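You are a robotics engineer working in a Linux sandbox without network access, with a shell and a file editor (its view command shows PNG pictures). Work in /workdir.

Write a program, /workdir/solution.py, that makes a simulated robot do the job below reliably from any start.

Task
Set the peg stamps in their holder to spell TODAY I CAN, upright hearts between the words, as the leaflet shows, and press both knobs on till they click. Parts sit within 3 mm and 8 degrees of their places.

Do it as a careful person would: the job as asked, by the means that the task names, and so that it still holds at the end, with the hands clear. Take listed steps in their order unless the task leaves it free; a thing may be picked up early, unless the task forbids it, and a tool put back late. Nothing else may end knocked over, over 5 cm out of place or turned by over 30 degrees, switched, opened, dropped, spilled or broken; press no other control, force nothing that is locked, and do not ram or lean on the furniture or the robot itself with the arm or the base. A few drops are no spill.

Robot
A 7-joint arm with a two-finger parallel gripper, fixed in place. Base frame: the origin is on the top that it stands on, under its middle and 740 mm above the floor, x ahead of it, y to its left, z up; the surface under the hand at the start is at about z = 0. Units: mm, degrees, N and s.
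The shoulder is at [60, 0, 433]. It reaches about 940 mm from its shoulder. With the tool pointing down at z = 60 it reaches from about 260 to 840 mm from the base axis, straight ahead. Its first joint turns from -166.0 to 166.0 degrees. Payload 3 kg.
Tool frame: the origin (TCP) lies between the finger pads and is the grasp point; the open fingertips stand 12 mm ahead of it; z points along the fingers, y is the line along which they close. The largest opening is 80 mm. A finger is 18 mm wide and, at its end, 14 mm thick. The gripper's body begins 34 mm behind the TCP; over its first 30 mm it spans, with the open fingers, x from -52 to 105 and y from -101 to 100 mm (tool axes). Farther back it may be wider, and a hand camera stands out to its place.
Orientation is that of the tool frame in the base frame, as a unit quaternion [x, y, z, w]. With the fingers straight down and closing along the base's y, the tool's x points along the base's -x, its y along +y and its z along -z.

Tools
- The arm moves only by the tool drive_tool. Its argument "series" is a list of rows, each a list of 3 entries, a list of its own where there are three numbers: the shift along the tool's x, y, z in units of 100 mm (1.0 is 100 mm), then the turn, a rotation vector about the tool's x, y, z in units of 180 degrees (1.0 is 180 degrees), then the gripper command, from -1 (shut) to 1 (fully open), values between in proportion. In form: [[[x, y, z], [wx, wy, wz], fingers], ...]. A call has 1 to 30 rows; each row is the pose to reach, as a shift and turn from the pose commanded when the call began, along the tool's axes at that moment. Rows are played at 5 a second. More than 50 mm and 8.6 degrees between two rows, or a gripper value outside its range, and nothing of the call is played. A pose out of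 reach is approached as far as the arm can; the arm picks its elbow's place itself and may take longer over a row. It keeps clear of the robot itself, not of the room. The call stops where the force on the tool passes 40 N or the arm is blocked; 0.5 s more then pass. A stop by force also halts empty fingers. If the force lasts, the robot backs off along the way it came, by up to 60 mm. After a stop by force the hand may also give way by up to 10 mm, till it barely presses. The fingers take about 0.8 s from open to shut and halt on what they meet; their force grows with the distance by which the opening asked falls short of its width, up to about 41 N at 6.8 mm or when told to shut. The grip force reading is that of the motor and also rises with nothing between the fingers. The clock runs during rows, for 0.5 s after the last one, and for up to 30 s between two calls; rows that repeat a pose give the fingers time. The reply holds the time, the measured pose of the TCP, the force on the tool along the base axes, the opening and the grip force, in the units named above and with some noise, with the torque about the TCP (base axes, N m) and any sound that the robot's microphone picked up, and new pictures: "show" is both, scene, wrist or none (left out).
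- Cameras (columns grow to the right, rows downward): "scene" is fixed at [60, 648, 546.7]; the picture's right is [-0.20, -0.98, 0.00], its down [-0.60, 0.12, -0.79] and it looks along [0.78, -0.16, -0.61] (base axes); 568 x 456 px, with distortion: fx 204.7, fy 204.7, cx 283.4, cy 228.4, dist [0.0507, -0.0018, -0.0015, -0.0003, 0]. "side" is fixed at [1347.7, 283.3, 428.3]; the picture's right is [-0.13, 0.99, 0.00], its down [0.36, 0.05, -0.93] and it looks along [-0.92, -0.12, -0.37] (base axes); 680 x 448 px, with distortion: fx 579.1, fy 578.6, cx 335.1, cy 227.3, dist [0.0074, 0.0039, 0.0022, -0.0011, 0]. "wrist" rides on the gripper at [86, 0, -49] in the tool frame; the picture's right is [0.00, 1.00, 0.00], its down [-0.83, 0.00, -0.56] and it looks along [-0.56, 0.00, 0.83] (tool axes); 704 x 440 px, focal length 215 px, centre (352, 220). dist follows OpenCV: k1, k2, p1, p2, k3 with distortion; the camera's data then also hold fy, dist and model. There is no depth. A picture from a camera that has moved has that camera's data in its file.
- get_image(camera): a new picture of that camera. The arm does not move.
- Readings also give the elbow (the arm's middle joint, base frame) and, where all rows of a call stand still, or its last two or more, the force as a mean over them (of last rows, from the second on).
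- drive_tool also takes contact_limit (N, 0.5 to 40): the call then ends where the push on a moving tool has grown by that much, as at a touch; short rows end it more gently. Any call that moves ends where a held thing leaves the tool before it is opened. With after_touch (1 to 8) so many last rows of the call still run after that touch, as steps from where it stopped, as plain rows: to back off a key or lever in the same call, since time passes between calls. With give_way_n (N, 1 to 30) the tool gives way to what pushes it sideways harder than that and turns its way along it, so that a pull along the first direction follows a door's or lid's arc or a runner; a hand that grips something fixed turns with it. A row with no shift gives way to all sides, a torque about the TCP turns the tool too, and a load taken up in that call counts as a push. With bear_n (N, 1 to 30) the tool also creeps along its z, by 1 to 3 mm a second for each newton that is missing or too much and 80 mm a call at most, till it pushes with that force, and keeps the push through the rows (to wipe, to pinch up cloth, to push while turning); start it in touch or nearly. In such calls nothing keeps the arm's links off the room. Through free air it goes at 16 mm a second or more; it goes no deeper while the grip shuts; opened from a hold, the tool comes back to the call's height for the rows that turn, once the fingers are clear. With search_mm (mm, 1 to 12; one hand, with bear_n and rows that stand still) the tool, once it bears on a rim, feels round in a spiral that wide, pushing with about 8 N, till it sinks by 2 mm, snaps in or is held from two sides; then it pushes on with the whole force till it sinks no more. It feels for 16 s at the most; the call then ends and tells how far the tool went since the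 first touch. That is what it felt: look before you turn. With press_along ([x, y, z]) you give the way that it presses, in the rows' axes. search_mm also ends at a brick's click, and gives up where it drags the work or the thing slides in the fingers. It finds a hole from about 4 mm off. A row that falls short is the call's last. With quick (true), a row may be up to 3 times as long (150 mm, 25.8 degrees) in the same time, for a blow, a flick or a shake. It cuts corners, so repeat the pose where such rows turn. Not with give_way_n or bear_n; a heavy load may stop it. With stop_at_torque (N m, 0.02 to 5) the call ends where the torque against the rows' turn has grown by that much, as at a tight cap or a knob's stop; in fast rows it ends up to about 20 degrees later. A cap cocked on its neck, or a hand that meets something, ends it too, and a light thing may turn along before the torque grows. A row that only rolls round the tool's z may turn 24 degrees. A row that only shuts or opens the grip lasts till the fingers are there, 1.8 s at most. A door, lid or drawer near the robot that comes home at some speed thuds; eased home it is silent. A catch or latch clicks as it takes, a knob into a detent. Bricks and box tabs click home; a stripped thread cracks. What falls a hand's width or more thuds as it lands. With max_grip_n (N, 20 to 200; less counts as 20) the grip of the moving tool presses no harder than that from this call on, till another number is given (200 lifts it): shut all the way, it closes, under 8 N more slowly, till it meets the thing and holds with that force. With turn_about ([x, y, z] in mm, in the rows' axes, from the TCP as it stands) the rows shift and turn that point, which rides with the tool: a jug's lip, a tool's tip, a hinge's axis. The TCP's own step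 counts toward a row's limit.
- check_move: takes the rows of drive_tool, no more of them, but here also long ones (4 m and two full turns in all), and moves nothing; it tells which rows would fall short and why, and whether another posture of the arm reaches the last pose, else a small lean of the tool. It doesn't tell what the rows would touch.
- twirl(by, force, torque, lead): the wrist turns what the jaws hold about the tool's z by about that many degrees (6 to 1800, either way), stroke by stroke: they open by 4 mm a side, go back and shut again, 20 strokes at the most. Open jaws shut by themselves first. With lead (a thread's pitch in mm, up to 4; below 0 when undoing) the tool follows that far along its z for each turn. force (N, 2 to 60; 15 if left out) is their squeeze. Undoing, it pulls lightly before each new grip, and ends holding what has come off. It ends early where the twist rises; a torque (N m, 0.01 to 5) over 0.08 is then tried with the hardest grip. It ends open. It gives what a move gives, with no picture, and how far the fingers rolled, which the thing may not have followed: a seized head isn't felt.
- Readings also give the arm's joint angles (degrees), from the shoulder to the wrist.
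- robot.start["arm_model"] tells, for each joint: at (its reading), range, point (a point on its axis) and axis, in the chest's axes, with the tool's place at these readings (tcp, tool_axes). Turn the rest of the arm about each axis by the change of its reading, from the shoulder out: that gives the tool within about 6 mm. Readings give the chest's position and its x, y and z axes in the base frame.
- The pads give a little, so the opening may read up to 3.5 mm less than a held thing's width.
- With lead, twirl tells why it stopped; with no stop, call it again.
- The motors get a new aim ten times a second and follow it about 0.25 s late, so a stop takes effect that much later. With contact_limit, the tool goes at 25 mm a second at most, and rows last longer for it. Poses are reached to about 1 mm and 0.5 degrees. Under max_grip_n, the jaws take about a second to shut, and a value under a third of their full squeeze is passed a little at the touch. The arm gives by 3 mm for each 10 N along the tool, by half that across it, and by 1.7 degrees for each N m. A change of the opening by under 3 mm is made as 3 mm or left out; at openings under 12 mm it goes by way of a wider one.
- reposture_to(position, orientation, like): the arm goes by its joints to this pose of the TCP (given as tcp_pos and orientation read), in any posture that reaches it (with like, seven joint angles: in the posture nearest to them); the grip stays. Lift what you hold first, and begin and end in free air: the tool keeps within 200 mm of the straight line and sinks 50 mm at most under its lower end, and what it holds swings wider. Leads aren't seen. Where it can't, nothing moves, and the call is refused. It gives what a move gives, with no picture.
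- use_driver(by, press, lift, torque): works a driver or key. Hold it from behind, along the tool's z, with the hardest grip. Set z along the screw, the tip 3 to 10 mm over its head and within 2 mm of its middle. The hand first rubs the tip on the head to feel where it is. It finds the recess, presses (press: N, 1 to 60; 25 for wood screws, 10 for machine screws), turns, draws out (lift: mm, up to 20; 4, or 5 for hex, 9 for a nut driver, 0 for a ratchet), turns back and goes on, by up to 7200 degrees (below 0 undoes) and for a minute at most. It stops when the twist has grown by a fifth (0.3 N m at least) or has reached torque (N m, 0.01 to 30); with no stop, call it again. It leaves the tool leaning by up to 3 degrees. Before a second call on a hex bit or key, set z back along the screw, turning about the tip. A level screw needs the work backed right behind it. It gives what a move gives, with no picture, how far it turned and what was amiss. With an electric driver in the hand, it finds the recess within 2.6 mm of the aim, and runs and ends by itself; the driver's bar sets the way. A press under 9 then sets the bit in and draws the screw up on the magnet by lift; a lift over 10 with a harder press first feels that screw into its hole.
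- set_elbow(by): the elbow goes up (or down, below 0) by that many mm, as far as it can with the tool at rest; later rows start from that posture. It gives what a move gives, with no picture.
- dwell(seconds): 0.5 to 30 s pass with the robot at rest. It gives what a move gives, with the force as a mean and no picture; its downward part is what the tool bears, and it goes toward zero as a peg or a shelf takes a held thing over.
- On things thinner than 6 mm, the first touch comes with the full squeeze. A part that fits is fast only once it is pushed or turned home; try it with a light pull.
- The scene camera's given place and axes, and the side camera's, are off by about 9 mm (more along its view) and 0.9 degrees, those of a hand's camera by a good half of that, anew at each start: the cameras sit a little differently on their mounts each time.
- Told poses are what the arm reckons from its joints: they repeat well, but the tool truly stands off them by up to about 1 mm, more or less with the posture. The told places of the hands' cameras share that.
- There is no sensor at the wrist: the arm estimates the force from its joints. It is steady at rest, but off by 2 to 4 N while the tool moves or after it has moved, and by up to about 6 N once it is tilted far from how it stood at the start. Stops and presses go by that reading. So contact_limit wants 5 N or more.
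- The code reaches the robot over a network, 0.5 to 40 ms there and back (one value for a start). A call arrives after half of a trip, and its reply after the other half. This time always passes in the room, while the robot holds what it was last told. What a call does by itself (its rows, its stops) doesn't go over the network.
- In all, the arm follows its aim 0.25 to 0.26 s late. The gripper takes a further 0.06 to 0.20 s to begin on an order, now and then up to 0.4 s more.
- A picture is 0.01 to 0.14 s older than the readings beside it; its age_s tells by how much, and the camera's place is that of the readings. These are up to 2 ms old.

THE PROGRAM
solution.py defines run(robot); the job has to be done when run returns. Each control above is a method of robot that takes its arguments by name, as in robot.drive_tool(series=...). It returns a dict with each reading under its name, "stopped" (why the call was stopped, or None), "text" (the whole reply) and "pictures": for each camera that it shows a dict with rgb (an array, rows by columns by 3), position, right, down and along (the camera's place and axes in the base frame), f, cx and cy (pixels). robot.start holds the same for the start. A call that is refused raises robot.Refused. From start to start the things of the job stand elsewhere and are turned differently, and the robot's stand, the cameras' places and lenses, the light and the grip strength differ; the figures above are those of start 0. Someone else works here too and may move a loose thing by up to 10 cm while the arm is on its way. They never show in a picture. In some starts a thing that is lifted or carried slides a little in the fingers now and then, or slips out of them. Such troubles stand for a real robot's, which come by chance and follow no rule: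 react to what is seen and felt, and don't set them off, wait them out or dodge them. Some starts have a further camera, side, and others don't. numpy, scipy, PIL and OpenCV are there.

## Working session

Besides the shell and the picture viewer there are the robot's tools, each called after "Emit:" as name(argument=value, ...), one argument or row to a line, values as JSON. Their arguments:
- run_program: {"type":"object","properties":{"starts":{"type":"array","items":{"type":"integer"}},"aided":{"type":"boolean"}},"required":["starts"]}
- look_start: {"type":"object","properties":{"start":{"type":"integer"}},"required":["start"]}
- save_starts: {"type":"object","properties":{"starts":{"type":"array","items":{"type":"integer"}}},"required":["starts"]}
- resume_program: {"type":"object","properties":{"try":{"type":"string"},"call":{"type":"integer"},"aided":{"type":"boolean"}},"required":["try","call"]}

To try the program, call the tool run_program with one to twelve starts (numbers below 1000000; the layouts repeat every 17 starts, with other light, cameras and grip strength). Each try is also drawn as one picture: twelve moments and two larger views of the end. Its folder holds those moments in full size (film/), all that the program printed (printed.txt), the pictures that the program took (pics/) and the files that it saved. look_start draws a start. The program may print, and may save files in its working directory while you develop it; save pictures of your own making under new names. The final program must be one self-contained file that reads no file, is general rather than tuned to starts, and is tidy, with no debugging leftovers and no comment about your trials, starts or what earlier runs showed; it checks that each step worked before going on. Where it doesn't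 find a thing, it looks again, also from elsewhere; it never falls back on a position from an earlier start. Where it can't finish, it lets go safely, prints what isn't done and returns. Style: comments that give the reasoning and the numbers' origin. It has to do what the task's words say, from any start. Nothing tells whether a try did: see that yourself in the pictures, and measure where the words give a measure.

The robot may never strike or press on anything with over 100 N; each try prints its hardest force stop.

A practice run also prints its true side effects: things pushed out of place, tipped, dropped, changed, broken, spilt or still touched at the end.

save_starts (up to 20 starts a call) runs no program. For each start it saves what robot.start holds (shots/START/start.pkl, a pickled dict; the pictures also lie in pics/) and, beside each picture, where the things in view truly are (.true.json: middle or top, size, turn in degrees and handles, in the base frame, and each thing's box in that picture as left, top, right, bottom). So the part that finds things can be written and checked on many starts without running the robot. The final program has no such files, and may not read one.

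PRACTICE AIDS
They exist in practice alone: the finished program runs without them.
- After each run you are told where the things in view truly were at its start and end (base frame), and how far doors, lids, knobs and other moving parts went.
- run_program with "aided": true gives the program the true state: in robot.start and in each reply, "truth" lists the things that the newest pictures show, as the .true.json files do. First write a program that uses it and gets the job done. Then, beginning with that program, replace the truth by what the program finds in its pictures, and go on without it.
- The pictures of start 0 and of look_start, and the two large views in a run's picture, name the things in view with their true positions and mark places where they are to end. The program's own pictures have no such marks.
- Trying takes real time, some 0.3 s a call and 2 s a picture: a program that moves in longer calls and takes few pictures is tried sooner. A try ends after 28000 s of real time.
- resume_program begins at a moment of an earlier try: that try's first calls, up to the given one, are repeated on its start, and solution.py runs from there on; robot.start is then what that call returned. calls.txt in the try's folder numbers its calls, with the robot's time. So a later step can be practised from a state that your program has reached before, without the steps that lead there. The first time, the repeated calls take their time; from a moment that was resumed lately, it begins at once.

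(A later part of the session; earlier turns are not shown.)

```bash
cd /workdir && cat src/20_holder.py src/30_parts.py
```

```text
# ---------------------------------------------------------------- the board and the holder

TABLE = Pose([450, 0, BOARD_TOP], 0)
TABLE_STEP = 4.0
TABLE_GRID = TABLE.to_base(raster(700, 900, TABLE_STEP))  # all that the arm can reach, and more


def green_patch(views):
    """The largest green patch on the table, as a mask over TABLE_GRID."""
    green = np.zeros(TABLE_GRID.shape[:2], np.uint8)
    for view in views:
        # The board has 1.15 to 1.45 times as much green as red; grey things have up to 1.1 times.
        green |= (view.sample(view.tint, TABLE_GRID) > 0.1) & view.sees(TABLE_GRID) \
            & (view.sample(view.green - 0.96 * view.blue, TABLE_GRID) > 0)
    green = cv2.morphologyEx(green, cv2.MORPH_OPEN, np.ones((5, 5), np.uint8))
    count, labels, stats, _ = cv2.connectedComponentsWithStats(green)
    if count < 2:
        return green > 0
    return labels == 1 + stats[1:, cv2.CC_STAT_AREA].argmax()


def find_board(views):
    """The board's middle and long axis (either way round), and the share of its area that was seen."""
    points = TABLE_GRID[green_patch(views)][:, :2].astype(np.float32)
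    if len(points) < 500:
        return None, 0.0
    (x, y), (length, width), yaw = cv2.minAreaRect(points)
    return Pose([x, y, BOARD_TOP], yaw + (90 if width > length else 0)), length * width / np.prod(BOARD_SIZE)


def white_balance(views, board):
    """Gains for red, green and blue that give the board its colour as seen next to neutral grey."""
    grid = board.to_base(raster(350, 130, 10))
    colour = np.median(np.concatenate([view.sample(view.rgb, grid)[view.sees(grid)] for view in views]), axis=0)
    return np.array([0.74, 1, 0.88]) * colour[1] / colour


def facing_reader(board, views):
    """The board's pose with y toward the leaflet, which is where the tops of the letters belong.

    The leaflet is a white sheet behind one long edge; beyond the other edge are only wood and floor.
    """
    paper = []
    for side in (1, -1):
        strip = board.to_base(raster(350, 50, 5) + [0, side * (BOARD_SIZE[1] / 2 + 170), 0])
        count = 0
        for view in views:
            level = view.sample(view.green, board.to_base(raster(300, 120, 10)))
            if level.any():
                red, blue = view.sample(view.red, strip), view.sample(view.blue, strip)
                count += (view.sees(strip) & (blue > 0.78 * red) & (red > 1.15 * np.median(level[level > 0]))).sum()
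        paper.append(count)
    return board if paper[0] >= paper[1] else Pose(board.at, board.yaw + 180)


def hole_x(index):
    return (index - (len(PHRASE) - 1) / 2) * PITCH


def holder_edges(holes):
    """The outline of the bar's top and of the given holes, in the holder's frame (origin on its top)."""
    z = -0.5  # the edges are broken, so they show a little below the top
    rims = [rectangle_edges(HOLE / 2, HOLE / 2, 4, (hole_x(i), 0, z)) * [[1], [1], [-1]] for i in holes]
    return np.concatenate([rectangle_edges(BAR_SIZE[0] / 2, BAR_SIZE[1] / 2, 5, (0, 0, z))] + rims)


def search_holder(view, board, holes):
    """The holder's rough pose anywhere on the board: a bright bar with dark holes in a dark surround."""
    step = 2.0
    grid = board.to_base(raster(BOARD_SIZE[0] / 2, BOARD_SIZE[1] / 2 + 20, step, BAR_TOP - BOARD_TOP))
    seen = view.sees(grid).astype(np.float32)
    level = np.log(view.sample(view.red, grid) + 5) * seen
    mean = cv2.GaussianBlur(level, (0, 0), 7) / (cv2.GaussianBlur(seen, (0, 0), 7) + 1e-3)
    contrast = np.clip((level - mean) / 0.25, -1, 1) * seen
    best = (-np.inf, None)
    for yaw in np.arange(-90, 90, 2.0):
        x, y, _ = np.moveaxis(raster(200, 200, step) @ about_z(yaw), -1, 0)
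        beyond = np.maximum(abs(x) - BAR_SIZE[0] / 2, abs(y) - BAR_SIZE[1] / 2)
        pattern = (beyond < 0) - (abs(beyond - 6) < 6).astype(np.float32)
        for i in range(len(PHRASE)):
            pattern[np.maximum(abs(x - hole_x(i)), abs(y)) < HOLE / 2] = -1 if i in holes else 0
        score = cv2.filter2D(contrast, -1, pattern, borderType=cv2.BORDER_CONSTANT)
        if score.max() > best[0]:
            best = (score.max(), Pose(grid.reshape(-1, 3)[score.argmax()], board.yaw + yaw))
    return best[1]


def fit_holder(view, holder, holes, solids=(), lift=0.01):
    """Refine the holder's pose in one picture, its height being in doubt by lift; also gives the agreement."""
    clues = [Clue(view, view.red, holder_edges(holes), view.without(solids))]
    if not holes:  # then only the labels tell where it lies along its length
        labels = [rectangle_edges(LABEL / 2, LABEL / 2, 5, (hole_x(i), 0, HEAD_HEIGHT)) for i in range(len(PHRASE))]
        clues.append(Clue(view, view.blue, np.concatenate(labels), view.clear))
    return fit_edges(clues, lambda c: sliding(holder)(c).moved([0, 0, c[3]]), [10, 10, 5, lift], (6, 3, 2))


def slid_under(holder, stamps):
    """The holder moved along its length to where three or more of the stamps sit in their own holes."""
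    places = [(stamp.name, *holder.to_local(stamp.pose.at)[:2]) for stamp in stamps]
    shifts = np.array([x - hole_x(i) for (name, x, y), (i, glyph) in product(places, enumerate(PHRASE))
                       if name == glyph and abs(y) < 8])
    agreeing = max((shifts[abs(shifts - shift) < 3] for shift in shifts), key=len, default=[])
    return holder.moved(np.median(agreeing) * holder.axes[:, 0]) if len(agreeing) >= 3 else holder


def calibrate(views, holders):
    """The wrist camera's mounting error, from pictures of the holder taken from all sides.

    holders are the fits to the single pictures. With the right mounting they all agree on one pose.
    Returns the mounting error, that pose and the share of edges that agree in each picture.
    """
    clues = [Clue(view, view.red, holder_edges(range(len(PHRASE))), view.clear) for view in views]
    holder_of = sliding(Pose(np.median([h.at for h in holders], axis=0), holders[0].yaw).at_height(BAR_TOP))
    spread = np.array([6, 6, 6, 0.6, 0.6, 0.6, 20, 20, 10])  # the mounting's as told
    change = np.zeros(9)

    def errors(c, found):
        for view in views:
            view.remount(c[:6])
        return np.concatenate([misses(clue, holder_of(c[6:]), e) * e.weights for clue, e in zip(clues, found)]
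                              + [0.5 * c / spread])

    for scale in (3, 0.5, 0.35):
        found = [find_edges(clue, holder, 2) for clue, holder in zip(clues, holders)]
        change = least_squares(errors, change, args=(found,), loss="cauchy", f_scale=scale).x
        errors(change, found)
        holders = [holder_of(change[6:])] * len(views)
    return change[:6], holders[0], [agreement([clue], holders[0], [e]) for clue, e in zip(clues, found)]


# ---------------------------------------------------------------- reading the labels

def arc(x, y, radius_x, radius_y, start, end):
    angles = np.radians(np.linspace(start, end, 24))
    return list(zip(x + radius_x * np.cos(angles), y + radius_y * np.sin(angles)))


# The middle lines of the bold letters on the labels, in mm. B, E and R are spare stamps.
STROKES = {
    "T": [[(-4.8, 5.7), (4.8, 5.7)], [(0, 5.7), (0, -7)]],
    "O": [arc(0, 0, 5.0, 5.5, 0, 360)],
    "D": [[(-4.5, -5.7), (-4.5, 5.7)] + arc(-0.3, 0, 5.2, 5.7, 90, -90) + [(-4.5, -5.7)]],
    "A": [[(-5.3, -7), (-0.4, 6.6), (0.4, 6.6), (5.3, -7)], [(-3, -2.3), (3, -2.3)]],
    "Y": [[(-4.9, 7), (0, -0.6), (4.9, 7)], [(0, -0.6), (0, -7)]],
    "I": [[(0, 7), (0, -7)]],
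    "C": [arc(0.2, 0, 5.3, 5.9, 32, 328)],
    "N": [[(-4.6, -7), (-4.6, 6.6), (-3.9, 6.4), (3.9, -6.4), (4.6, -6.6), (4.6, 7)]],
    "B": [[(-4.5, 0.2)] + arc(1, 3, 3.2, 2.8, -90, 90) + [(-4.5, 5.8), (-4.5, -5.8)] + arc(1.3, -2.8, 3.5, 3, -90, 90)],
    "E": [[(4.4, 5.7), (-4, 5.7), (-4, -5.7), (4.7, -5.7)], [(-4, 0.1), (3.9, 0.1)]],
    "R": [[(-4.6, -7), (-4.6, 5.7)] + arc(1, 2.6, 3.5, 3.1, 90, -90) + [(-4.6, -0.5)], [(1.2, -0.8), (5, -7)]],
    "*": [arc(3.5, 2.9, 2.4, 2.4, -45, 180) + arc(-3.5, 2.9, 2.4, 2.4, 0, 225) + [(0, -4.6), (5.2, 1.2)]],
}
GLYPHS = list(STROKES)
HALF_TURN = ("I", "O", "N")  # these stamps look the same after a half turn, on the label and on the sides
GLYPH_GRID = raster(9, 9, 0.5)


def flatten(patch):
    """A patch without its mean and slope (shade, glare), as a unit vector: products are correlations."""
    plane = GLYPH_GRID.reshape(-1, 3) + [0, 0, 1]
    rest = patch.ravel() - plane @ (plane.T @ patch.ravel() / (plane ** 2).sum(0))
    return rest / (np.linalg.norm(rest) + 1e-6)


def draw_glyph(glyph):
    """The glyph as it looks on GLYPH_GRID, turned by 0 to 3 quarter turns."""
    paper = np.full((181, 181), 255, np.uint8)  # 0.1 mm a pixel
    lines = [np.round(np.array(line) * [10, -10] + 90).astype(np.int32) for line in STROKES[glyph]]
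    cv2.polylines(paper, lines, False, 0, 24)  # strokes are 2.4 mm wide
    if glyph == "*":
        cv2.fillPoly(paper, lines, 0)
    paper[:20] = paper[-20:] = 255  # and end square, 7 mm from the middle
    patch = cv2.GaussianBlur(paper.astype(np.float32), (0, 0), 6)[::5, ::5]
    return [flatten(np.rot90(patch, quarter)) for quarter in range(4)]


TEMPLATES = np.array([draw_glyph(glyph) for glyph in GLYPHS])


def read_label(view, pose):
    """How well the label at this pose matches each glyph at each quarter turn."""
    return TEMPLATES @ flatten(view.sample(view.green, pose.to_base(GLYPH_GRID)))


# ---------------------------------------------------------------- stamps and knobs

def block(width, top, bottom):
    return lattice([-width / 2, width / 2], [-width / 2, width / 2], [top, bottom])


def turned(*profile):
    """Points on a solid of revolution, given by its radii at some heights."""
    return np.array([radius * heading(angle) + [0, 0, z] for radius, z in profile for angle in range(0, 360, 15)])


# Each kind of part as two convex solids. The origin is the middle of its top; a letter reads along x.
SOLIDS = {
    "stamp": [block(HEAD, 0, -HEAD_HEIGHT), np.r_[block(PEG, -HEAD_HEIGHT, -29), block(16, -29, -PART_HEIGHT)]],
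    "knob": [turned((10, 0), (13.2, -1.5), (14.3, -4), (14.4, -8), (13.4, -15)),
             turned((STEM / 2, -15), (STEM / 2, -PART_HEIGHT))],
}
GREEN = 0.15  # the tint halfway between grey things and the board
LABEL_EDGES = rectangle_edges(LABEL / 2, LABEL / 2, 2.5)


class Part:
    """A stamp or a knob, with what the pictures so far say about it."""

    def __init__(self, kind, pose, sharpness=0.0, matches=None):
        self.kind, self.pose, self.sharpness = kind, pose, sharpness
        self.votes = np.zeros(TEMPLATES.shape[:2])  # by glyph, and by quarter turns from pose.yaw
        if matches is not None:
            # A label that is blurred or washed out by glare matches nothing well, and counts for little.
            self.votes = matches * (min(sharpness, 2) / (1.05 - matches.max())) ** 2

    @property
    def name(self):
        return GLYPHS[self.votes.max(1).argmax()] if self.votes.any() else self.kind

    @property
    def letter_yaw(self):
        quarters = self.votes[self.votes.max(1).argmax()].argmax()
        return self.pose.yaw + 90 * (quarters % 2 if self.name in HALF_TURN else quarters)

    @property
    def standing(self):
        """Whether it is known to stand upright, as opposed to a part that has fallen."""
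        return self.sharpness > 0

    @property
    def middle(self):
        return self.pose.to_base([0, 0, -PART_HEIGHT / 2])

    def solids(self):
        return [self.pose.to_base(solid) for solid in SOLIDS[self.kind]]

    def distance(self, points):
        """Distance of points from the prism or cylinder that encloses the part."""
        local = self.pose.to_local(points)
        if self.kind == "knob":
            local[:, 0], local[:, 1] = np.hypot(local[:, 0], local[:, 1]), 0
        half = (KNOB if self.kind == "knob" else HEAD) / 2
        return box_distance(local, (-half, -half, -PART_HEIGHT), (half, half, 0))

    def is_gone(self, view):
        inside = self.pose.to_base(lattice([-6, 0, 6], [-6, 0, 6], [-4, -12]))
        return view.sharpness(self.pose.at) > 0.5 and view.sees(inside).all() \
            and np.median(view.sample(view.tint, inside)) > GREEN

    def learn(self, seen, trust):
        """Add a new sighting of the same part; its pose is taken over if trusted."""
        quarters = int(round((seen.pose.yaw - self.pose.yaw) / 90))
        self.votes = self.votes + np.roll(seen.votes, quarters, axis=1)
        if trust:
            self.pose = Pose(seen.pose.at, seen.pose.yaw - 90 * quarters, seen.pose.tilt)
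            self.sharpness = seen.sharpness


def peaks(score, least, spacing):
    """Row and column of the local maxima above a level, the highest first."""
    rows, columns = np.nonzero((score > least) & (score == cv2.dilate(score, np.ones((spacing, spacing), np.uint8))))
    return sorted(zip(rows, columns), key=lambda spot: -score[spot])[:25]


def on_board(board, points, margin=0.0):
    return (abs(board.to_local(points)[..., :2]) < np.array(BOARD_SIZE) / 2 + margin).all(-1)


def plan_view(view, board, step, z):
    """A grid at height z, in the board's axes, round the camera's foot; and where the picture shows it well.

    Parts are looked for up to 100 mm off the board, but not on the leaflet, which has pictures of them.
    """
    foot = board.to_base(board.to_local(view.place) * [1, 1, 0] + [0, 0, z - BOARD_TOP])
    grid = Pose(foot, board.yaw).to_base(raster(280, 280, step))
    # Beyond 300 mm a label is under 15 pixels wide, and at more than 65 degrees it is seen too flat.
    length = np.linalg.norm(grid - view.place, axis=-1)
    return grid, view.sees(grid) & (length < min(300, (view.place[2] - z) / 0.42)) & on_board(board, grid, 100) \
        & (board.to_local(grid)[..., 1] < BOARD_SIZE[1] / 2 + 15)


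def grounded(view, board, point):
    """A point that was placed as if its part stood on the board; moved along the ray if it is off the board."""
    ray = point - view.place
    return point if on_board(board, point) else point - ray * BOARD_TOP / ray[2]


def fit_label(view, pose):
    """The stamp whose label lies near this pose, or None. Under glare it is found by its edges, but not read."""
    pose, share = fit_edges([Clue(view, view.blue, LABEL_EDGES, view.clear)], sliding(pose), [3, 3, 10], (3, 2, 1.5))
    matches = read_label(view, pose)
    legible = matches.max() > 0.65  # a clear label matches its glyph by 0.8 to 0.98
    if share < (0.7 if legible else 0.9) or not view.sees(pose.to_base(raster(10, 10, 10))).all():
        return None
    return Part("stamp", pose, view.sharpness(pose.at), matches if legible else None)


def find_stamps(view, board):
    """Upright stamps: a label is bluer than the wood or board next to it on all four sides."""
    grid, shown = plan_view(view, board, 1.0, PART_TOP)
    level = np.log(view.sample(view.blue, grid) + 5)
    best, yaws = np.zeros(level.shape, np.float32), np.zeros(level.shape)
    for yaw in range(0, 90, 10):
        sides = []
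        for side in range(4):
            across, along, _ = np.moveaxis(raster(16, 16, 1.0) @ about_z(yaw + 90 * side), -1, 0)
            inner, outer = (np.clip(1.3 - abs(across - r), 0, 1) * (abs(along) < 9) for r in (8.7, 11.8))
            sides.append(cv2.filter2D(level, -1, inner / inner.sum() - outer / outer.sum()))
        score = np.min(sides, axis=0) * shown
        yaws[score > best], best = yaw, np.maximum(score, best)
    found = [fit_label(view, Pose(grounded(view, board, grid[spot]), board.yaw + yaws[spot]))
             for spot in peaks(best, 0.1, 21)]
    return [part for part in found if part and part.name in GLYPHS]


def outline_clues(views, clears, kind, pose):
    return [Clue(view, view.unlike_board, outline(view, pose, SOLIDS[kind]), clear) for view, clear in zip(views, clears)]


def fit_outline(views, clears, kind, pose, pose_of=sliding, spread=(4, 4, 10)):
    """Fit a part's silhouette in one or more views; also gives the agreement."""
    for reaches in ((5, 3), (2, 2)):
        pose, share = fit_edges(outline_clues(views, clears, kind, pose), pose_of(pose), spread, reaches)
    return pose, share


def find_knobs(view, board, solids):
    """Upright knobs: grey discs on the green, at the height of their widest part."""
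    step = 2.0
    grid, shown = plan_view(view, board, step, PART_TOP - 8)
    clear = view.without(solids)
    grey = (abs(view.sample(view.tint, grid)) < GREEN) & view.sees(grid, clear)
    radius = np.linalg.norm(raster(26, 26, step), axis=-1)
    disc, ring = radius < 12, abs(radius - 22) < 4
    score = cv2.filter2D(grey.astype(np.float32), -1, disc / disc.sum() - ring / ring.sum())
    found = []
    for spot in peaks(cv2.GaussianBlur(score, (0, 0), 1) * shown * on_board(board, grid), 0.4, 15):
        pose, share = fit_outline([view], [clear], "knob", Pose(grid[spot], 0).at_height(PART_TOP))
        if share > 0.4: dbg("knob?", pose.at, round(share, 2), round(view.sharpness(pose.at), 1))
        if share > 0.65:
            found.append(Part("knob", pose, view.sharpness(pose.at)))
    return found


def find_strays(view, board, bar, solids):
    """Spots where something lies that is not on the map: not green on the board, or wood on the holder."""
    step = 2.0
    grid, shown = plan_view(view, board, step, BOARD_TOP + HEAD / 2)
    behind = view.place + (grid - view.place) * (view.place[2] - BOARD_TOP) / (view.place[2] - grid[0, 0, 2])
    odd = (view.sample(view.wooden, grid) > 0.5) | (view.sample(view.tint, grid) < GREEN) & view.sees(grid, view.without([bar]))
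    odd &= view.sees(grid, view.without(solids, 3)) & on_board(board, behind, -6)
    disc = np.linalg.norm(raster(12, 12, step), axis=-1) < 11
    score = cv2.GaussianBlur(cv2.filter2D(odd.astype(np.float32), -1, disc / disc.sum()), (0, 0), 2) * shown
    return [(score[spot], grid[spot]) for spot in peaks(score, 0.4, 15)]


def resting(kind, middle, yaw, tilt):
    """The pose of a part with its middle above a point and its lowest corner on the board."""
    pose = Pose([middle[0], middle[1], 0], yaw, tilt)
    pose = pose.moved(pose.axes[:, 2] * [1, 1, 0] * PART_HEIGHT / 2)
    return pose.moved([0, 0, BOARD_TOP - pose.to_base(np.concatenate(SOLIDS[kind]))[:, 2].min()])


def tumbling(pose):
    """The poses near this one of a part that may lie any way; it turns about its middle."""
    def pose_of(c):
        middle = Pose(pose.to_base([0, 0, -PART_HEIGHT / 2]) + c[:3], pose.yaw + c[3], pose.tilt + c[4])
        return middle.moved(middle.axes[:, 2] * PART_HEIGHT / 2)
    return pose_of


def fit_fallen(views, clears, spot):
    """The part that lies near a spot, from its silhouettes in several views; or None."""
    ball = spot + lattice(*[np.linspace(-8, 8, 5)] * 3)
    kind = "stamp" if np.mean([view.sample(view.wooden, ball) for view in views]) > 0.3 else "knob"
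    shifts = lattice(np.arange(-18, 19, 3), np.arange(-18, 19, 3), [0, 5, 10, BAR_TOP - BOARD_TOP, -BOARD_TOP])
    rough = []
    for tilt in range(0, 181, 30):
        for yaw in range(0, 360 if tilt % 180 else 90, 15):
            pose = resting(kind, spot, yaw, tilt)
            # Lying flat on the board is far likelier than leaning on something.
            scores = edge_scores(outline_clues(views, clears, kind, pose), pose, shifts, 2.0) \
                - 0.03 * (shifts[:, 2] != 0) - 0.03 * (tilt % 90 != 0)
            rough.append((scores.max(), pose.moved(shifts[scores.argmax()])))
    rough.sort(key=lambda r: -r[0])
    fits = [fit_outline(views, clears, kind, pose, tumbling, (4, 4, 3, 10, 8)) for _, pose in rough[:8]]
    pose, share = max(fits, key=lambda fit: fit[1])
    dbg("fallen?", kind, spot, [(round(float(r[0]), 2), r[1].yaw, r[1].tilt) for r in rough[:8]], [round(float(f[1]), 2) for f in fits], pose)
    if abs(wrap(pose.tilt, 180)) < 12:  # on its foot or on its head
        pose = tumbling(pose)([0, 0, 0, 0, -wrap(pose.tilt, 180)])
        pose = Pose(pose.at, pose.yaw, round(pose.tilt))
    return Part(kind, pose) if share > 0.45 else None


def held_clues(view, kind, pose):
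    """What shows of a held part whatever is behind it; its far side is left out."""
    edges = outline(view, pose, SOLIDS[kind], 1.5)
    everywhere = np.ones_like(view.clear)
    if kind == "knob":  # it is darker than the board and the holder, but not than the pads beside it
        models = [(-view.green, edges[abs(edges[:, 0, 1]) < 12.5])]
    else:  # wood is redder than the board, the holder and the pads
        models = [(view.red - view.blue, edges[edges[:, 0, 2] < -1]),
                  (view.blue, LABEL_EDGES[LABEL_EDGES[:, 2, 0] > -0.5])]
    return [Clue(view, image, model, everywhere) for image, model in models if len(model)]


def fit_held(view, kind, pose):
    """The pose of a part between the pads, which let it slide and tip in their own plane only."""
    def in_pads(base):
        return lambda c: tumbling(base)([*about_z(base.yaw) @ c[:3], 0, c[3]])

    shifts = lattice(np.arange(-10, 10.1, 1), [0], np.arange(-14, 8.1, 1)) @ about_z(pose.yaw).T
    rough = []
    for tip in range(-32, 33, 4):
        tipped = in_pads(pose)([0, 0, 0, tip])
        scores = edge_scores(held_clues(view, kind, tipped), tipped, shifts, 0.8) \
            - 0.003 * np.linalg.norm(shifts, axis=1) - 0.001 * abs(tip)
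        rough.append((scores.max(), tipped.moved(shifts[scores.argmax()])))
    rough.sort(key=lambda r: -r[0])
    fits = [fit_edges(held_clues(view, kind, start), in_pads(start), [2, 1, 2, 4], (2.5, 1.5)) for _, start in rough[:3]]
    return max(fits, key=lambda fit: fit[1])
```

```bash
cd /workdir && cat src/40_arm.py src/50_scene.py dbg.py dev.py
```

```text
# ---------------------------------------------------------------- the arm

SHORT = "the arm fell short"


class Kinematics:
    """The arm's joints as robot.start tells them, to choose postures with the elbow upright."""

    def __init__(self, start):
        model, chest = start["arm_model"], np.array(start["chest position"])
        self.zero, self.limits = np.array(model["at"]), np.array(model["range"])
        self.points, self.tcp = np.array(model["point"]) + chest, np.array(model["tcp"]) + chest
        self.axes = np.array(model["axis"]) / np.linalg.norm(model["axis"], axis=1)[:, None]
        self.tool_axes = np.array(model["tool_axes"]).T
        self.shoulder = self.points[1]

    def forward(self, joints):
        """The TCP, the tool's axes, and a point on each joint's axis with that axis."""
        rotation, shift, points, axes = np.eye(3), np.zeros(3), [], []
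        for point, axis, angle in zip(self.points, self.axes, np.radians(joints - self.zero)):
            points.append(rotation @ point + shift)
            axes.append(rotation @ axis)
            step = turn(axis * angle)
            shift, rotation = shift + rotation @ (point - step @ point), rotation @ step
        return rotation @ self.tcp + shift, rotation @ self.tool_axes, np.array(points), np.array(axes)

    def bearing(self, point):
        return angle_of(point - self.shoulder)

    def roll(self, pose):
        """Joint 7 at this pose with the elbow upright, within the turn that is centred on its range."""
        middle = self.limits[6].mean()
        return middle + wrap(self.bearing(pose.at) + 180 - pose.yaw - middle)

    def posture(self, pose):
        """Joint angles for a pose, with joints 3 and 5 as near to zero as can be; None if out of reach."""
        low, high = self.limits[:, 0] + 1, self.limits[:, 1] - 1
        low[3] = 34  # the elbow is straight at 27 degrees, where the arm cannot move outward
        # Near its end stops joint 7 leaves its turning to the elbow, which then swings far out.
        low[6], high[6] = low[6] + 7, high[6] - 7
        if not low[6] < self.roll(pose) < high[6]:
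            return None
        joints = np.array([self.bearing(pose.at), 40, 0, 110, 0, 30, self.roll(pose)])
        pull, goal = 1e-4 * np.array([0, 0, 1, 0, 0.5, 0, 0]), pose.axes
        for _ in range(40):
            tcp, tool_axes, points, axes = self.forward(joints)
            error = np.r_[(pose.at - tcp) / 300, turn_vector(goal @ tool_axes.T)]
            jacobian = np.r_[np.cross(axes, tcp - points).T / 300, axes.T]
            step = np.degrees(np.linalg.solve(jacobian.T @ jacobian + np.diag(pull + 2e-4),
                                              jacobian.T @ error - pull * np.radians(joints)))
            before, joints = joints, np.clip(joints + step * min(1, 25 / (abs(step).max() + 1e-9)), low, high)
            if abs(joints - before).max() < 0.1:
                break
        return joints if np.linalg.norm(error) * 300 < 0.7 and self.upright(joints) else None

    def upright(self, joints, most=100):
        """Whether the elbow keeps to the plane through shoulder and wrist and stays ahead of the shoulder.

        Nothing keeps the arm's links off the room, and a wall can be within 200 mm of the shoulder.
        """
        points = self.forward(joints)[2]
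        ahead, aside, _ = (points[3] - self.shoulder) @ about_z(self.bearing(points[4]))
        return ahead > 20 and abs(aside) < most


class Arm:
    """Moves the tool to poses in the base frame and keeps the newest reading."""

    def __init__(self, robot):
        self.robot, self.reading = robot, robot.start
        self.kinematics = Kinematics(robot.start)
        self.pose = self.measured  # the commanded pose, which rows are counted from
        self.opening = 80.0
        self.sounds = []

    @property
    def measured(self):
        axes = Rotation.from_quat(self.reading["orientation"]).as_matrix()
        return ToolPose(self.reading["tcp_pos"], angle_of(axes[:, 1]) + 90,
                        np.degrees(np.arctan2(axes[2, 0], -axes[2, 2])))

    @property
    def gap(self):
        return self.reading["finger_gap"]

    @property
    def joints(self):
        return np.array(self.reading["joint angles"])

    def path(self, start, goal, step=40.0):
        """Poses along a straight line, turning the way round that keeps joint 7 within its range."""
        kin = self.kinematics
        yaw = wrap(kin.bearing(goal.at) - kin.bearing(start.at)) - (kin.roll(goal) - kin.roll(start))
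        if abs(wrap(goal.yaw - start.yaw)) < 10:
            yaw = wrap(goal.yaw - start.yaw)
        tilt = goal.tilt - start.tilt
        count = int(max(1, np.ceil(np.linalg.norm(goal.at - start.at) / step), np.ceil(np.hypot(yaw, tilt) / 8)))
        return [ToolPose(start.at + t * (goal.at - start.at), start.yaw + t * yaw, start.tilt + t * tilt)
                for t in np.arange(1, count + 1) / count]

    def rows(self, poses):
        axes = self.pose.axes
        return [[(self.pose.to_local(pose.at) / 100).tolist(), (turn_vector(axes.T @ pose.axes) / np.pi).tolist(),
                 self.opening / 40 - 1] for pose in poses]

    def drive(self, poses, **options):
        """One call through the poses; returns why it did not get to the last one, if it did not."""
        self.reading = self.robot.drive_tool(series=self.rows(poses), **options)
        self.sounds.append(str(self.reading.get("heard")))
        astray = np.linalg.norm(self.measured.at - poses[-1].at) > 3  # poses are reached to about 1 mm
        self.pose = self.measured if self.reading["stopped"] or astray else poses[-1]
        return self.reading["stopped"] or (SHORT if astray else None)

    def move(self, goal, step=40.0, **options):
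        """Go straight to a pose, in stretches between which the elbow is set upright again."""
        poses, retries = self.path(self.pose, goal, step), 1
        while poses:
            count = max(1, sum(abs(p.yaw - poses[0].yaw) + abs(p.tilt - poses[0].tilt) < 70 for p in poses[:24]))
            stretch, poses = poses[:count], poses[count:]
            stopped = self.drive(stretch if poses else stretch + stretch[-1:], **options)
            if stopped == SHORT and retries:
                poses, retries = self.path(self.pose, goal, step), retries - 1
            elif stopped:
                return stopped
            if poses and not options:
                self.straighten()
        return None

    def straighten(self):
        """The arm lets its elbow drift while the tool turns; bring it back with the tool in place.

        The joints go there in steps of 20 degrees at most, over which the tool strays by a few mm only.
        """
        joints, wanted = self.joints, self.kinematics.posture(self.pose)
        cramped = abs(joints[6] - self.kinematics.limits[6]).min() < 40
        if wanted is None or abs(wanted - joints)[[0, 2, 6] if cramped else [0, 2]].max() < 14:
            return
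        for like in np.linspace(joints, wanted, int(abs(wanted - joints).max() / 20) + 2)[1:]:
            try:
                self.reading = self.robot.reposture_to(
                    position=self.pose.at.tolist(), like=like.tolist(),
                    orientation=Rotation.from_matrix(self.pose.axes).as_quat().tolist())
            except self.robot.Refused:
                return
            if self.reading["stopped"]:
                self.pose = self.measured
                return

    def grip(self, opening, **options):
        self.opening = opening
        return self.drive([self.pose], **options)

    def allows(self, poses):
        """Whether the robot itself says that it can go through these poses without meeting its own body."""
        way = []
        for goal in poses:
            way += self.path(way[-1] if way else self.pose, goal, 150)
        way = way[::-1][::len(way) // 30 + 1][::-1]
        try:
            return "would fall short" not in self.robot.check_move(series=self.rows(way))
        except self.robot.Refused:
            return False


# ---------------------------------------------------------------- what stands where

# The places in the leaflet's order: what belongs there, and where its top is in the holder's frame.
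Place = namedtuple("Place", "name x z")
PLACES = [Place(glyph, hole_x(i), HEAD_HEIGHT) for i, glyph in enumerate(PHRASE)] \
    + [Place("knob", side * PIN_X, PART_HEIGHT) for side in (-1, 1)]
SPARES = ("B", "E", "R")


def hand_points(gap):
    """Points on the hand's lower surfaces in tool axes, no more than 10 mm apart."""
    inner, outer = gap / 2, gap / 2 + FINGER_THICKNESS
    across = np.linspace(-FINGER_WIDTH / 2, FINGER_WIDTH / 2, 3)
    finger = np.r_[lattice(across, np.linspace(inner, outer, 3), [TIP, 2]),
                   lattice(across, [outer + 2], [-8]), lattice(across, [outer + 8], [-20])]
    body = lattice(np.linspace(-30, 30, 7), np.linspace(-101, 101, 21), [BODY])
    # The body's full span in x comes from two narrow boxes: the camera, and one on the other side.
    boxes = np.r_[lattice([-52, -42], np.linspace(-18, 18, 5), [-43, -84]),
                  lattice(np.linspace(65, 105, 5), np.linspace(-18, 18, 5), [-38, -75])]
    flanks = lattice([-32, 0, 32], np.linspace(-101, 101, 11), [-65, -100])
    return np.r_[finger, finger * [1, -1, 1], body, boxes, flanks]


class Scene:
    """The program's map of the board."""

    def __init__(self):
        self.board = None
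        self.leaflet_sides = (1, -1)  # till the leaflet has been seen, it may be behind either edge
        self.holder = None  # the middle of its top, with x the way that the phrase reads
        self.loose = []
        self.filled = set()
        self.unchecked = set()  # filled places whose stamps are still to be read again

    def pose_in(self, place):
        return Pose(self.holder.to_base([place.x, 0, place.z]), self.holder.yaw)

    def seated(self):
        return [Part("knob" if place.name == "knob" else "stamp", self.pose_in(place)) for place in self.filled]

    def open_places(self):
        return [place for place in PLACES if place not in self.filled]

    def empty_holes(self):
        return [i for i in range(len(PHRASE)) if PLACES[i] not in self.filled]

    def solids(self):
        return [solid for part in self.loose + self.seated() for solid in part.solids()]

    def bar(self):
        return self.holder.to_base(lattice([-0.5, 0.5], [-0.5, 0.5], [0, -1]) * [*BAR_SIZE, BAR_TOP - BOARD_TOP])

    def sits_in(self, part, place):
        """Whether a stamp that was read is the right one and within the 3 mm and 8 degrees allowed."""
        off = wrap(part.letter_yaw - self.holder.yaw, 180 if place.name in HALF_TURN else 360)
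        return part.name == place.name and apart(part.pose.at, self.pose_in(place).at) < 3 and abs(off) < 8

    def read_holder(self, view):
        """Note which holes are seen to hold their own stamps."""
        for place in self.unchecked | {PLACES[i] for i in self.empty_holes()}:
            seen = fit_label(view, self.pose_in(place))
            if seen and seen.sharpness > 0.6 and self.sits_in(seen, place):
                self.filled.add(place)
                self.unchecked.discard(place)
                self.loose = [part for part in self.loose if apart(part.middle, seen.middle) > 10]

    def update(self, view):
        """Bring the map up to date with the standing parts that a picture shows; returns the loose ones."""
        self.read_holder(view)
        stamps = find_stamps(view, self.board)
        hidden = stamps + self.seated() + [part for part in self.loose if not part.standing]
        knobs = find_knobs(view, self.board, [self.bar()] + [solid for part in hidden for solid in part.solids()])
        shown = []
        for seen in stamps + knobs:
            if any(apart(part.pose.at, seen.pose.at) < 10 for part in self.seated()):
                continue
            known = min(self.loose, key=lambda part: apart(part.pose.at, seen.pose.at), default=None)
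            if known and known.standing and known.kind == seen.kind and apart(known.pose.at, seen.pose.at) < 8:
                known.learn(seen, trust=seen.sharpness > min(known.sharpness, 1.0))
            else:
                known = seen
                self.loose = [part for part in self.loose if apart(part.middle, seen.middle) > 18] + [seen]
            shown.append(known)
        # A part is gone only if bare board shows where it stood; glare alone may hide a label.
        self.loose = [part for part in self.loose if part in shown or not part.is_gone(view)]
        return shown

    def strays(self, views):
        """Spots where the pictures show something that is not on the map, the plainest first."""
        found = [stray for view in views for stray in find_strays(view, self.board, self.bar(), self.solids())]
        spots = []
        for _, spot in sorted(found, key=lambda stray: -stray[0]):
            if all(apart(spot, other) > 15 for other in spots):
                spots.append(spot)
        return spots

    def complete(self):
        return len(self.loose) + len(self.filled) >= len(PLACES) + len(SPARES)

    def doubtful(self):
        """The standing parts of which the map has more than there can be, the least sharply seen first."""
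        kit = [place.name for place in self.open_places()] + list(SPARES)
        names = [part.name for part in self.loose]
        return sorted((part for part in self.loose if part.standing and names.count(part.name) > kit.count(part.name)),
                      key=lambda part: part.votes.max())

    def leaflet_distance(self, points):
        """The leaflet leans back at 60 degrees; its foot is taken to be at the board's very edge."""
        local = self.board.to_local(points)
        return np.min([(BOARD_SIZE[1] / 2 - side * local[:, 1]) * 0.866 + local[:, 2] * 0.5
                       for side in self.leaflet_sides], axis=0)

    def clearance(self, points, ignore=None, below=80):
        """The least distance of the points from anything known; only those below a height can meet a part."""
        (x0, x1), (y0, y1), top = STAND
        gaps = [points[:, 2] - BOARD_TOP, self.leaflet_distance(points),
                box_distance(points, (x0, y0, 0), (x1, y1, top)) - 4]  # the plate is known to 4 mm
        low = points[points[:, 2] < below]
        if len(low) and self.holder is not None:
            half = np.array([BAR_SIZE[0] / 2, BAR_SIZE[1] / 2, 0])
            local = self.holder.to_local(low)
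            gaps.append(box_distance(local, -half - [0, 0, BAR_TOP], half))
            gaps += [box_distance(local - [x, 0, 0], (-PIN / 2, -PIN / 2, 0), (PIN / 2, PIN / 2, PIN_HEIGHT))
                     for x in (PIN_X, -PIN_X)]
            gaps += [part.distance(low) for part in self.loose + self.seated() if part is not ignore]
        return min(gap.min() for gap in gaps)


class Hold(namedtuple("Hold", "kind at lean quarters")):
    """How a part sits between the pads.

    at is the middle of its top in tool axes, lean the tool's tilt at which it stands upright, and
    quarters the number of quarter turns from the tool's yaw to the way that its letter reads.
    """

    @classmethod
    def of(cls, part, tool):
        facing = 1 if abs(wrap(part.pose.yaw - tool.yaw)) < 135 else -1
        return cls(part.kind, tool.to_local(part.pose.at) * [1, 0, 1], tool.tilt + facing * part.pose.tilt,
                   round((part.letter_yaw - tool.yaw) / 90))

    def part_at(self, tool):
        return Part(self.kind, Pose(tool.to_base(self.at), tool.yaw, self.lean - tool.tilt))

    def tool_for(self, pose):
        aim = ToolPose([0, 0, 0], pose.yaw, self.lean - pose.tilt)
        return aim.moved(pose.at - aim.to_base(self.at))

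    def rest(self):
        """The best way to put the part down: its final tilt (upright if possible) and its tilt when let go.

        Near the board the tool can tilt from -26 to 56 degrees. A part that is let go within 12 degrees
        of a resting face settles on it, since it tips over only from about 25 degrees on.
        """
        for final in (0, 90, -90, 180, -180):
            tool_tilt = np.clip(wrap(self.lean - final), -26, 56)
            if abs(wrap(self.lean - tool_tilt - final)) <= 12:
                return final, wrap(self.lean - tool_tilt)




# ---- development only
import pickle as _pk, builtins as _bi
_LOGF=open('log.txt','w')
def dbg(*a): _bi.print(*a,file=_LOGF,flush=True)
np.set_printoptions(suppress=True,precision=2,linewidth=200)
_STD=('stopped','text','time','tcp_pos','orientation','force','wrist_torque','finger_gap','gripper_force','joint angles','elbow','chest position','chest axes','truth','pictures',"joints allow a turn about the tool's z of",'stops so far')
_drive=Arm.drive
def _d(self,poses,**o):
    r=_drive(self,poses,**o); g=self.reading; m=self.measured; t=poses[-1]
    extra={k:v for k,v in g.items() if k not in _STD and not k.startswith('stopped in') and k!='mean force'}
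    dbg('  mv t%.0f'%g['time'],t.at.round(1),round(t.yaw,1),round(t.tilt,1),'err',(m.at-t.at).round(1),'F',g['force'],'gap',g['finger_gap'],g['gripper_force'],'q',np.round(g['joint angles']).astype(int).tolist(),o or '',(r or '')[:70],extra or '')
    return r
Arm.drive=_d
_st=Arm.straighten
def _s(self):
    q=self.joints; _st(self)
    if abs(q-self.joints).max()>0: dbg('  straighten',q.round(),self.joints.round(),(self.measured.at-self.pose.at).round(1))
Arm.straighten=_s
_look=Surveyor.look; _LOG=[]
def _l(self,*a,**k):
    got={}; rb=self.robot
    class P:
        def __getattr__(s,n): return getattr(rb,n)
        def get_image(s,**kw): got.update(rb.get_image(**kw)); return got
    self.robot=P()
    try: v=_look(self,*a,**k)
    finally: self.robot=rb
    dbg('  pic',len(_LOG))
    _pk.dump(dict(pic=got['pictures']['wrist'],gap=self.arm.gap,mount=self.mount,gains=self.gains,hold=self.hold and tuple(self.hold),truth=got.get('truth'),t=self.arm.reading['time'],holder=self.scene.holder and tuple(self.scene.holder),board=self.scene.board and tuple(self.scene.board)),open('v%03d.pkl'%len(_LOG),'wb'))
    v.truth=got.get('truth')
    if self.hold and v.truth:
        P=self.hold.part_at(self.arm.measured); t=min(v.truth,key=lambda t:np.linalg.norm(P.middle-t['centre']))
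        dbg('  true held',t['name'],P.pose.to_local(t['centre'])+[0,0,15.5],'yaw',round(wrap(t['yaw']-P.pose.yaw,90)),'tilt',t['tilt'],'exp',round(P.pose.tilt))
    _LOG.append(1)
    return v
Surveyor.look=_l
import glob,json,pickle,os,sys
for _f in sorted(glob.glob('/workdir/src/[0-9]*.py')): exec(compile(open(_f).read(),_f,'exec'))
def truth(s):
    seen={}
    for f in sorted(glob.glob(f'/workdir/shots/{s}/pics/*.true.json')):
        for t in json.load(open(f))['things']: seen[(t['name'],tuple(t['centre']))]=t
    return list(seen.values())
def start(s): return pickle.load(open(f'/workdir/shots/{s}/start.pkl','rb'))
def loadpic(path):
    p=json.load(open(path.replace('.png','.json'))); p['rgb']=cv2.imread(path)[:,:,::-1].copy(); return p
CAMAX=np.array([[0,1,0],[-.8272,0,-.562],[-.562,0,.8272]]).T
def tool_of(v):
    R=v.told_axes@CAMAX.T
    return ToolPose(v.told_place-R@CAMERA,angle_of(R[:,1])+90,np.degrees(np.arctan2(R[2,0],-R[2,2])))
def bright(im,g=.6): return (255*(np.clip(im,0,255)/255.)**g).astype('u1')
def runviews(d,mount=None,sel=None):
    F=sorted(glob.glob(f'/workdir/runs/{d}/v*.pkl'))
    R=[pickle.load(open(f,'rb')) for f in F]
    m=mount
    if m is None: m=np.load(f'/workdir/runs/{d}/mount.npy') if os.path.exists(f'/workdir/runs/{d}/mount.npy') else R[-1]['mount']
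    g=R[-1].get('gains')
    if g is None: g=white_balance([View(r['pic']) for r in R[:2]],Pose(*R[-1]['board']))
    out=[]
    for i,r in enumerate(R):
        if sel is not None and i not in sel: out.append(None); continue
        v=View(r['pic'],m,g); v.hide_hand(tool_of(v),r['gap'],4); v.rec=r; out.append(v)
    return out
def tname(t):
    n=t['name']
    return 'knob' if 'knob' in n else '*' if 'heart' in n else n.split()[1].upper() if n.startswith('letter') else None
def sheet(ims,n,path='v/a.png'):
    ims=list(ims); ims+=[ims[0]*0]*(-len(ims)%n)
    cv2.imwrite(path,np.vstack([np.hstack(ims[i:i+n]) for i in range(0,len(ims),n)])[...,::-1] if ims[0].ndim==3 else np.vstack([np.hstack(ims[i:i+n]) for i in range(0,len(ims),n)]))

def dbg(*a):
    if os.environ.get('DBG'): print(*a)
np.set_printoptions(suppress=True,precision=2,linewidth=200)
def over(v,pose,kind,S=5,h=50,g=.5):
    u=v.project(pose.to_base([0,0,-12])).round().astype(int); x0,y0=u[0]-h,u[1]-h
    im=cv2.warpAffine(bright(v.rgb,g),np.array([[S,0,-x0*S],[0,S,-y0*S]],float),(2*h*S,2*h*S),flags=cv2.INTER_CUBIC)
    m=outline(v,pose,SOLIDS[kind],1.5)[:,0]
    if kind=='stamp': m=np.r_[m,LABEL_EDGES[:,0]]
    for a in (v.project(pose.to_base(m))-[x0,y0])*S: cv2.circle(im,tuple(int(round(k)) for k in a),1,(255,255,0),-1)
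    return im
class Stub:
    class Refused(Exception): pass
    def __init__(s,st): s.start=st
def fakejob(s,rec):
    j=Job(Stub(start(s))); j.calibrated=True; j.mount=rec['mount']; j.gains=rec['gains']
    j.scene.board=Pose(*rec['board']); j.scene.holder=Pose(*rec['holder']); j.scene.leaflet_sides=(1,)
    return j
def rec(d,i): return pickle.load(open(f'/workdir/runs/{d}/v{i:03d}.pkl','rb'))
```

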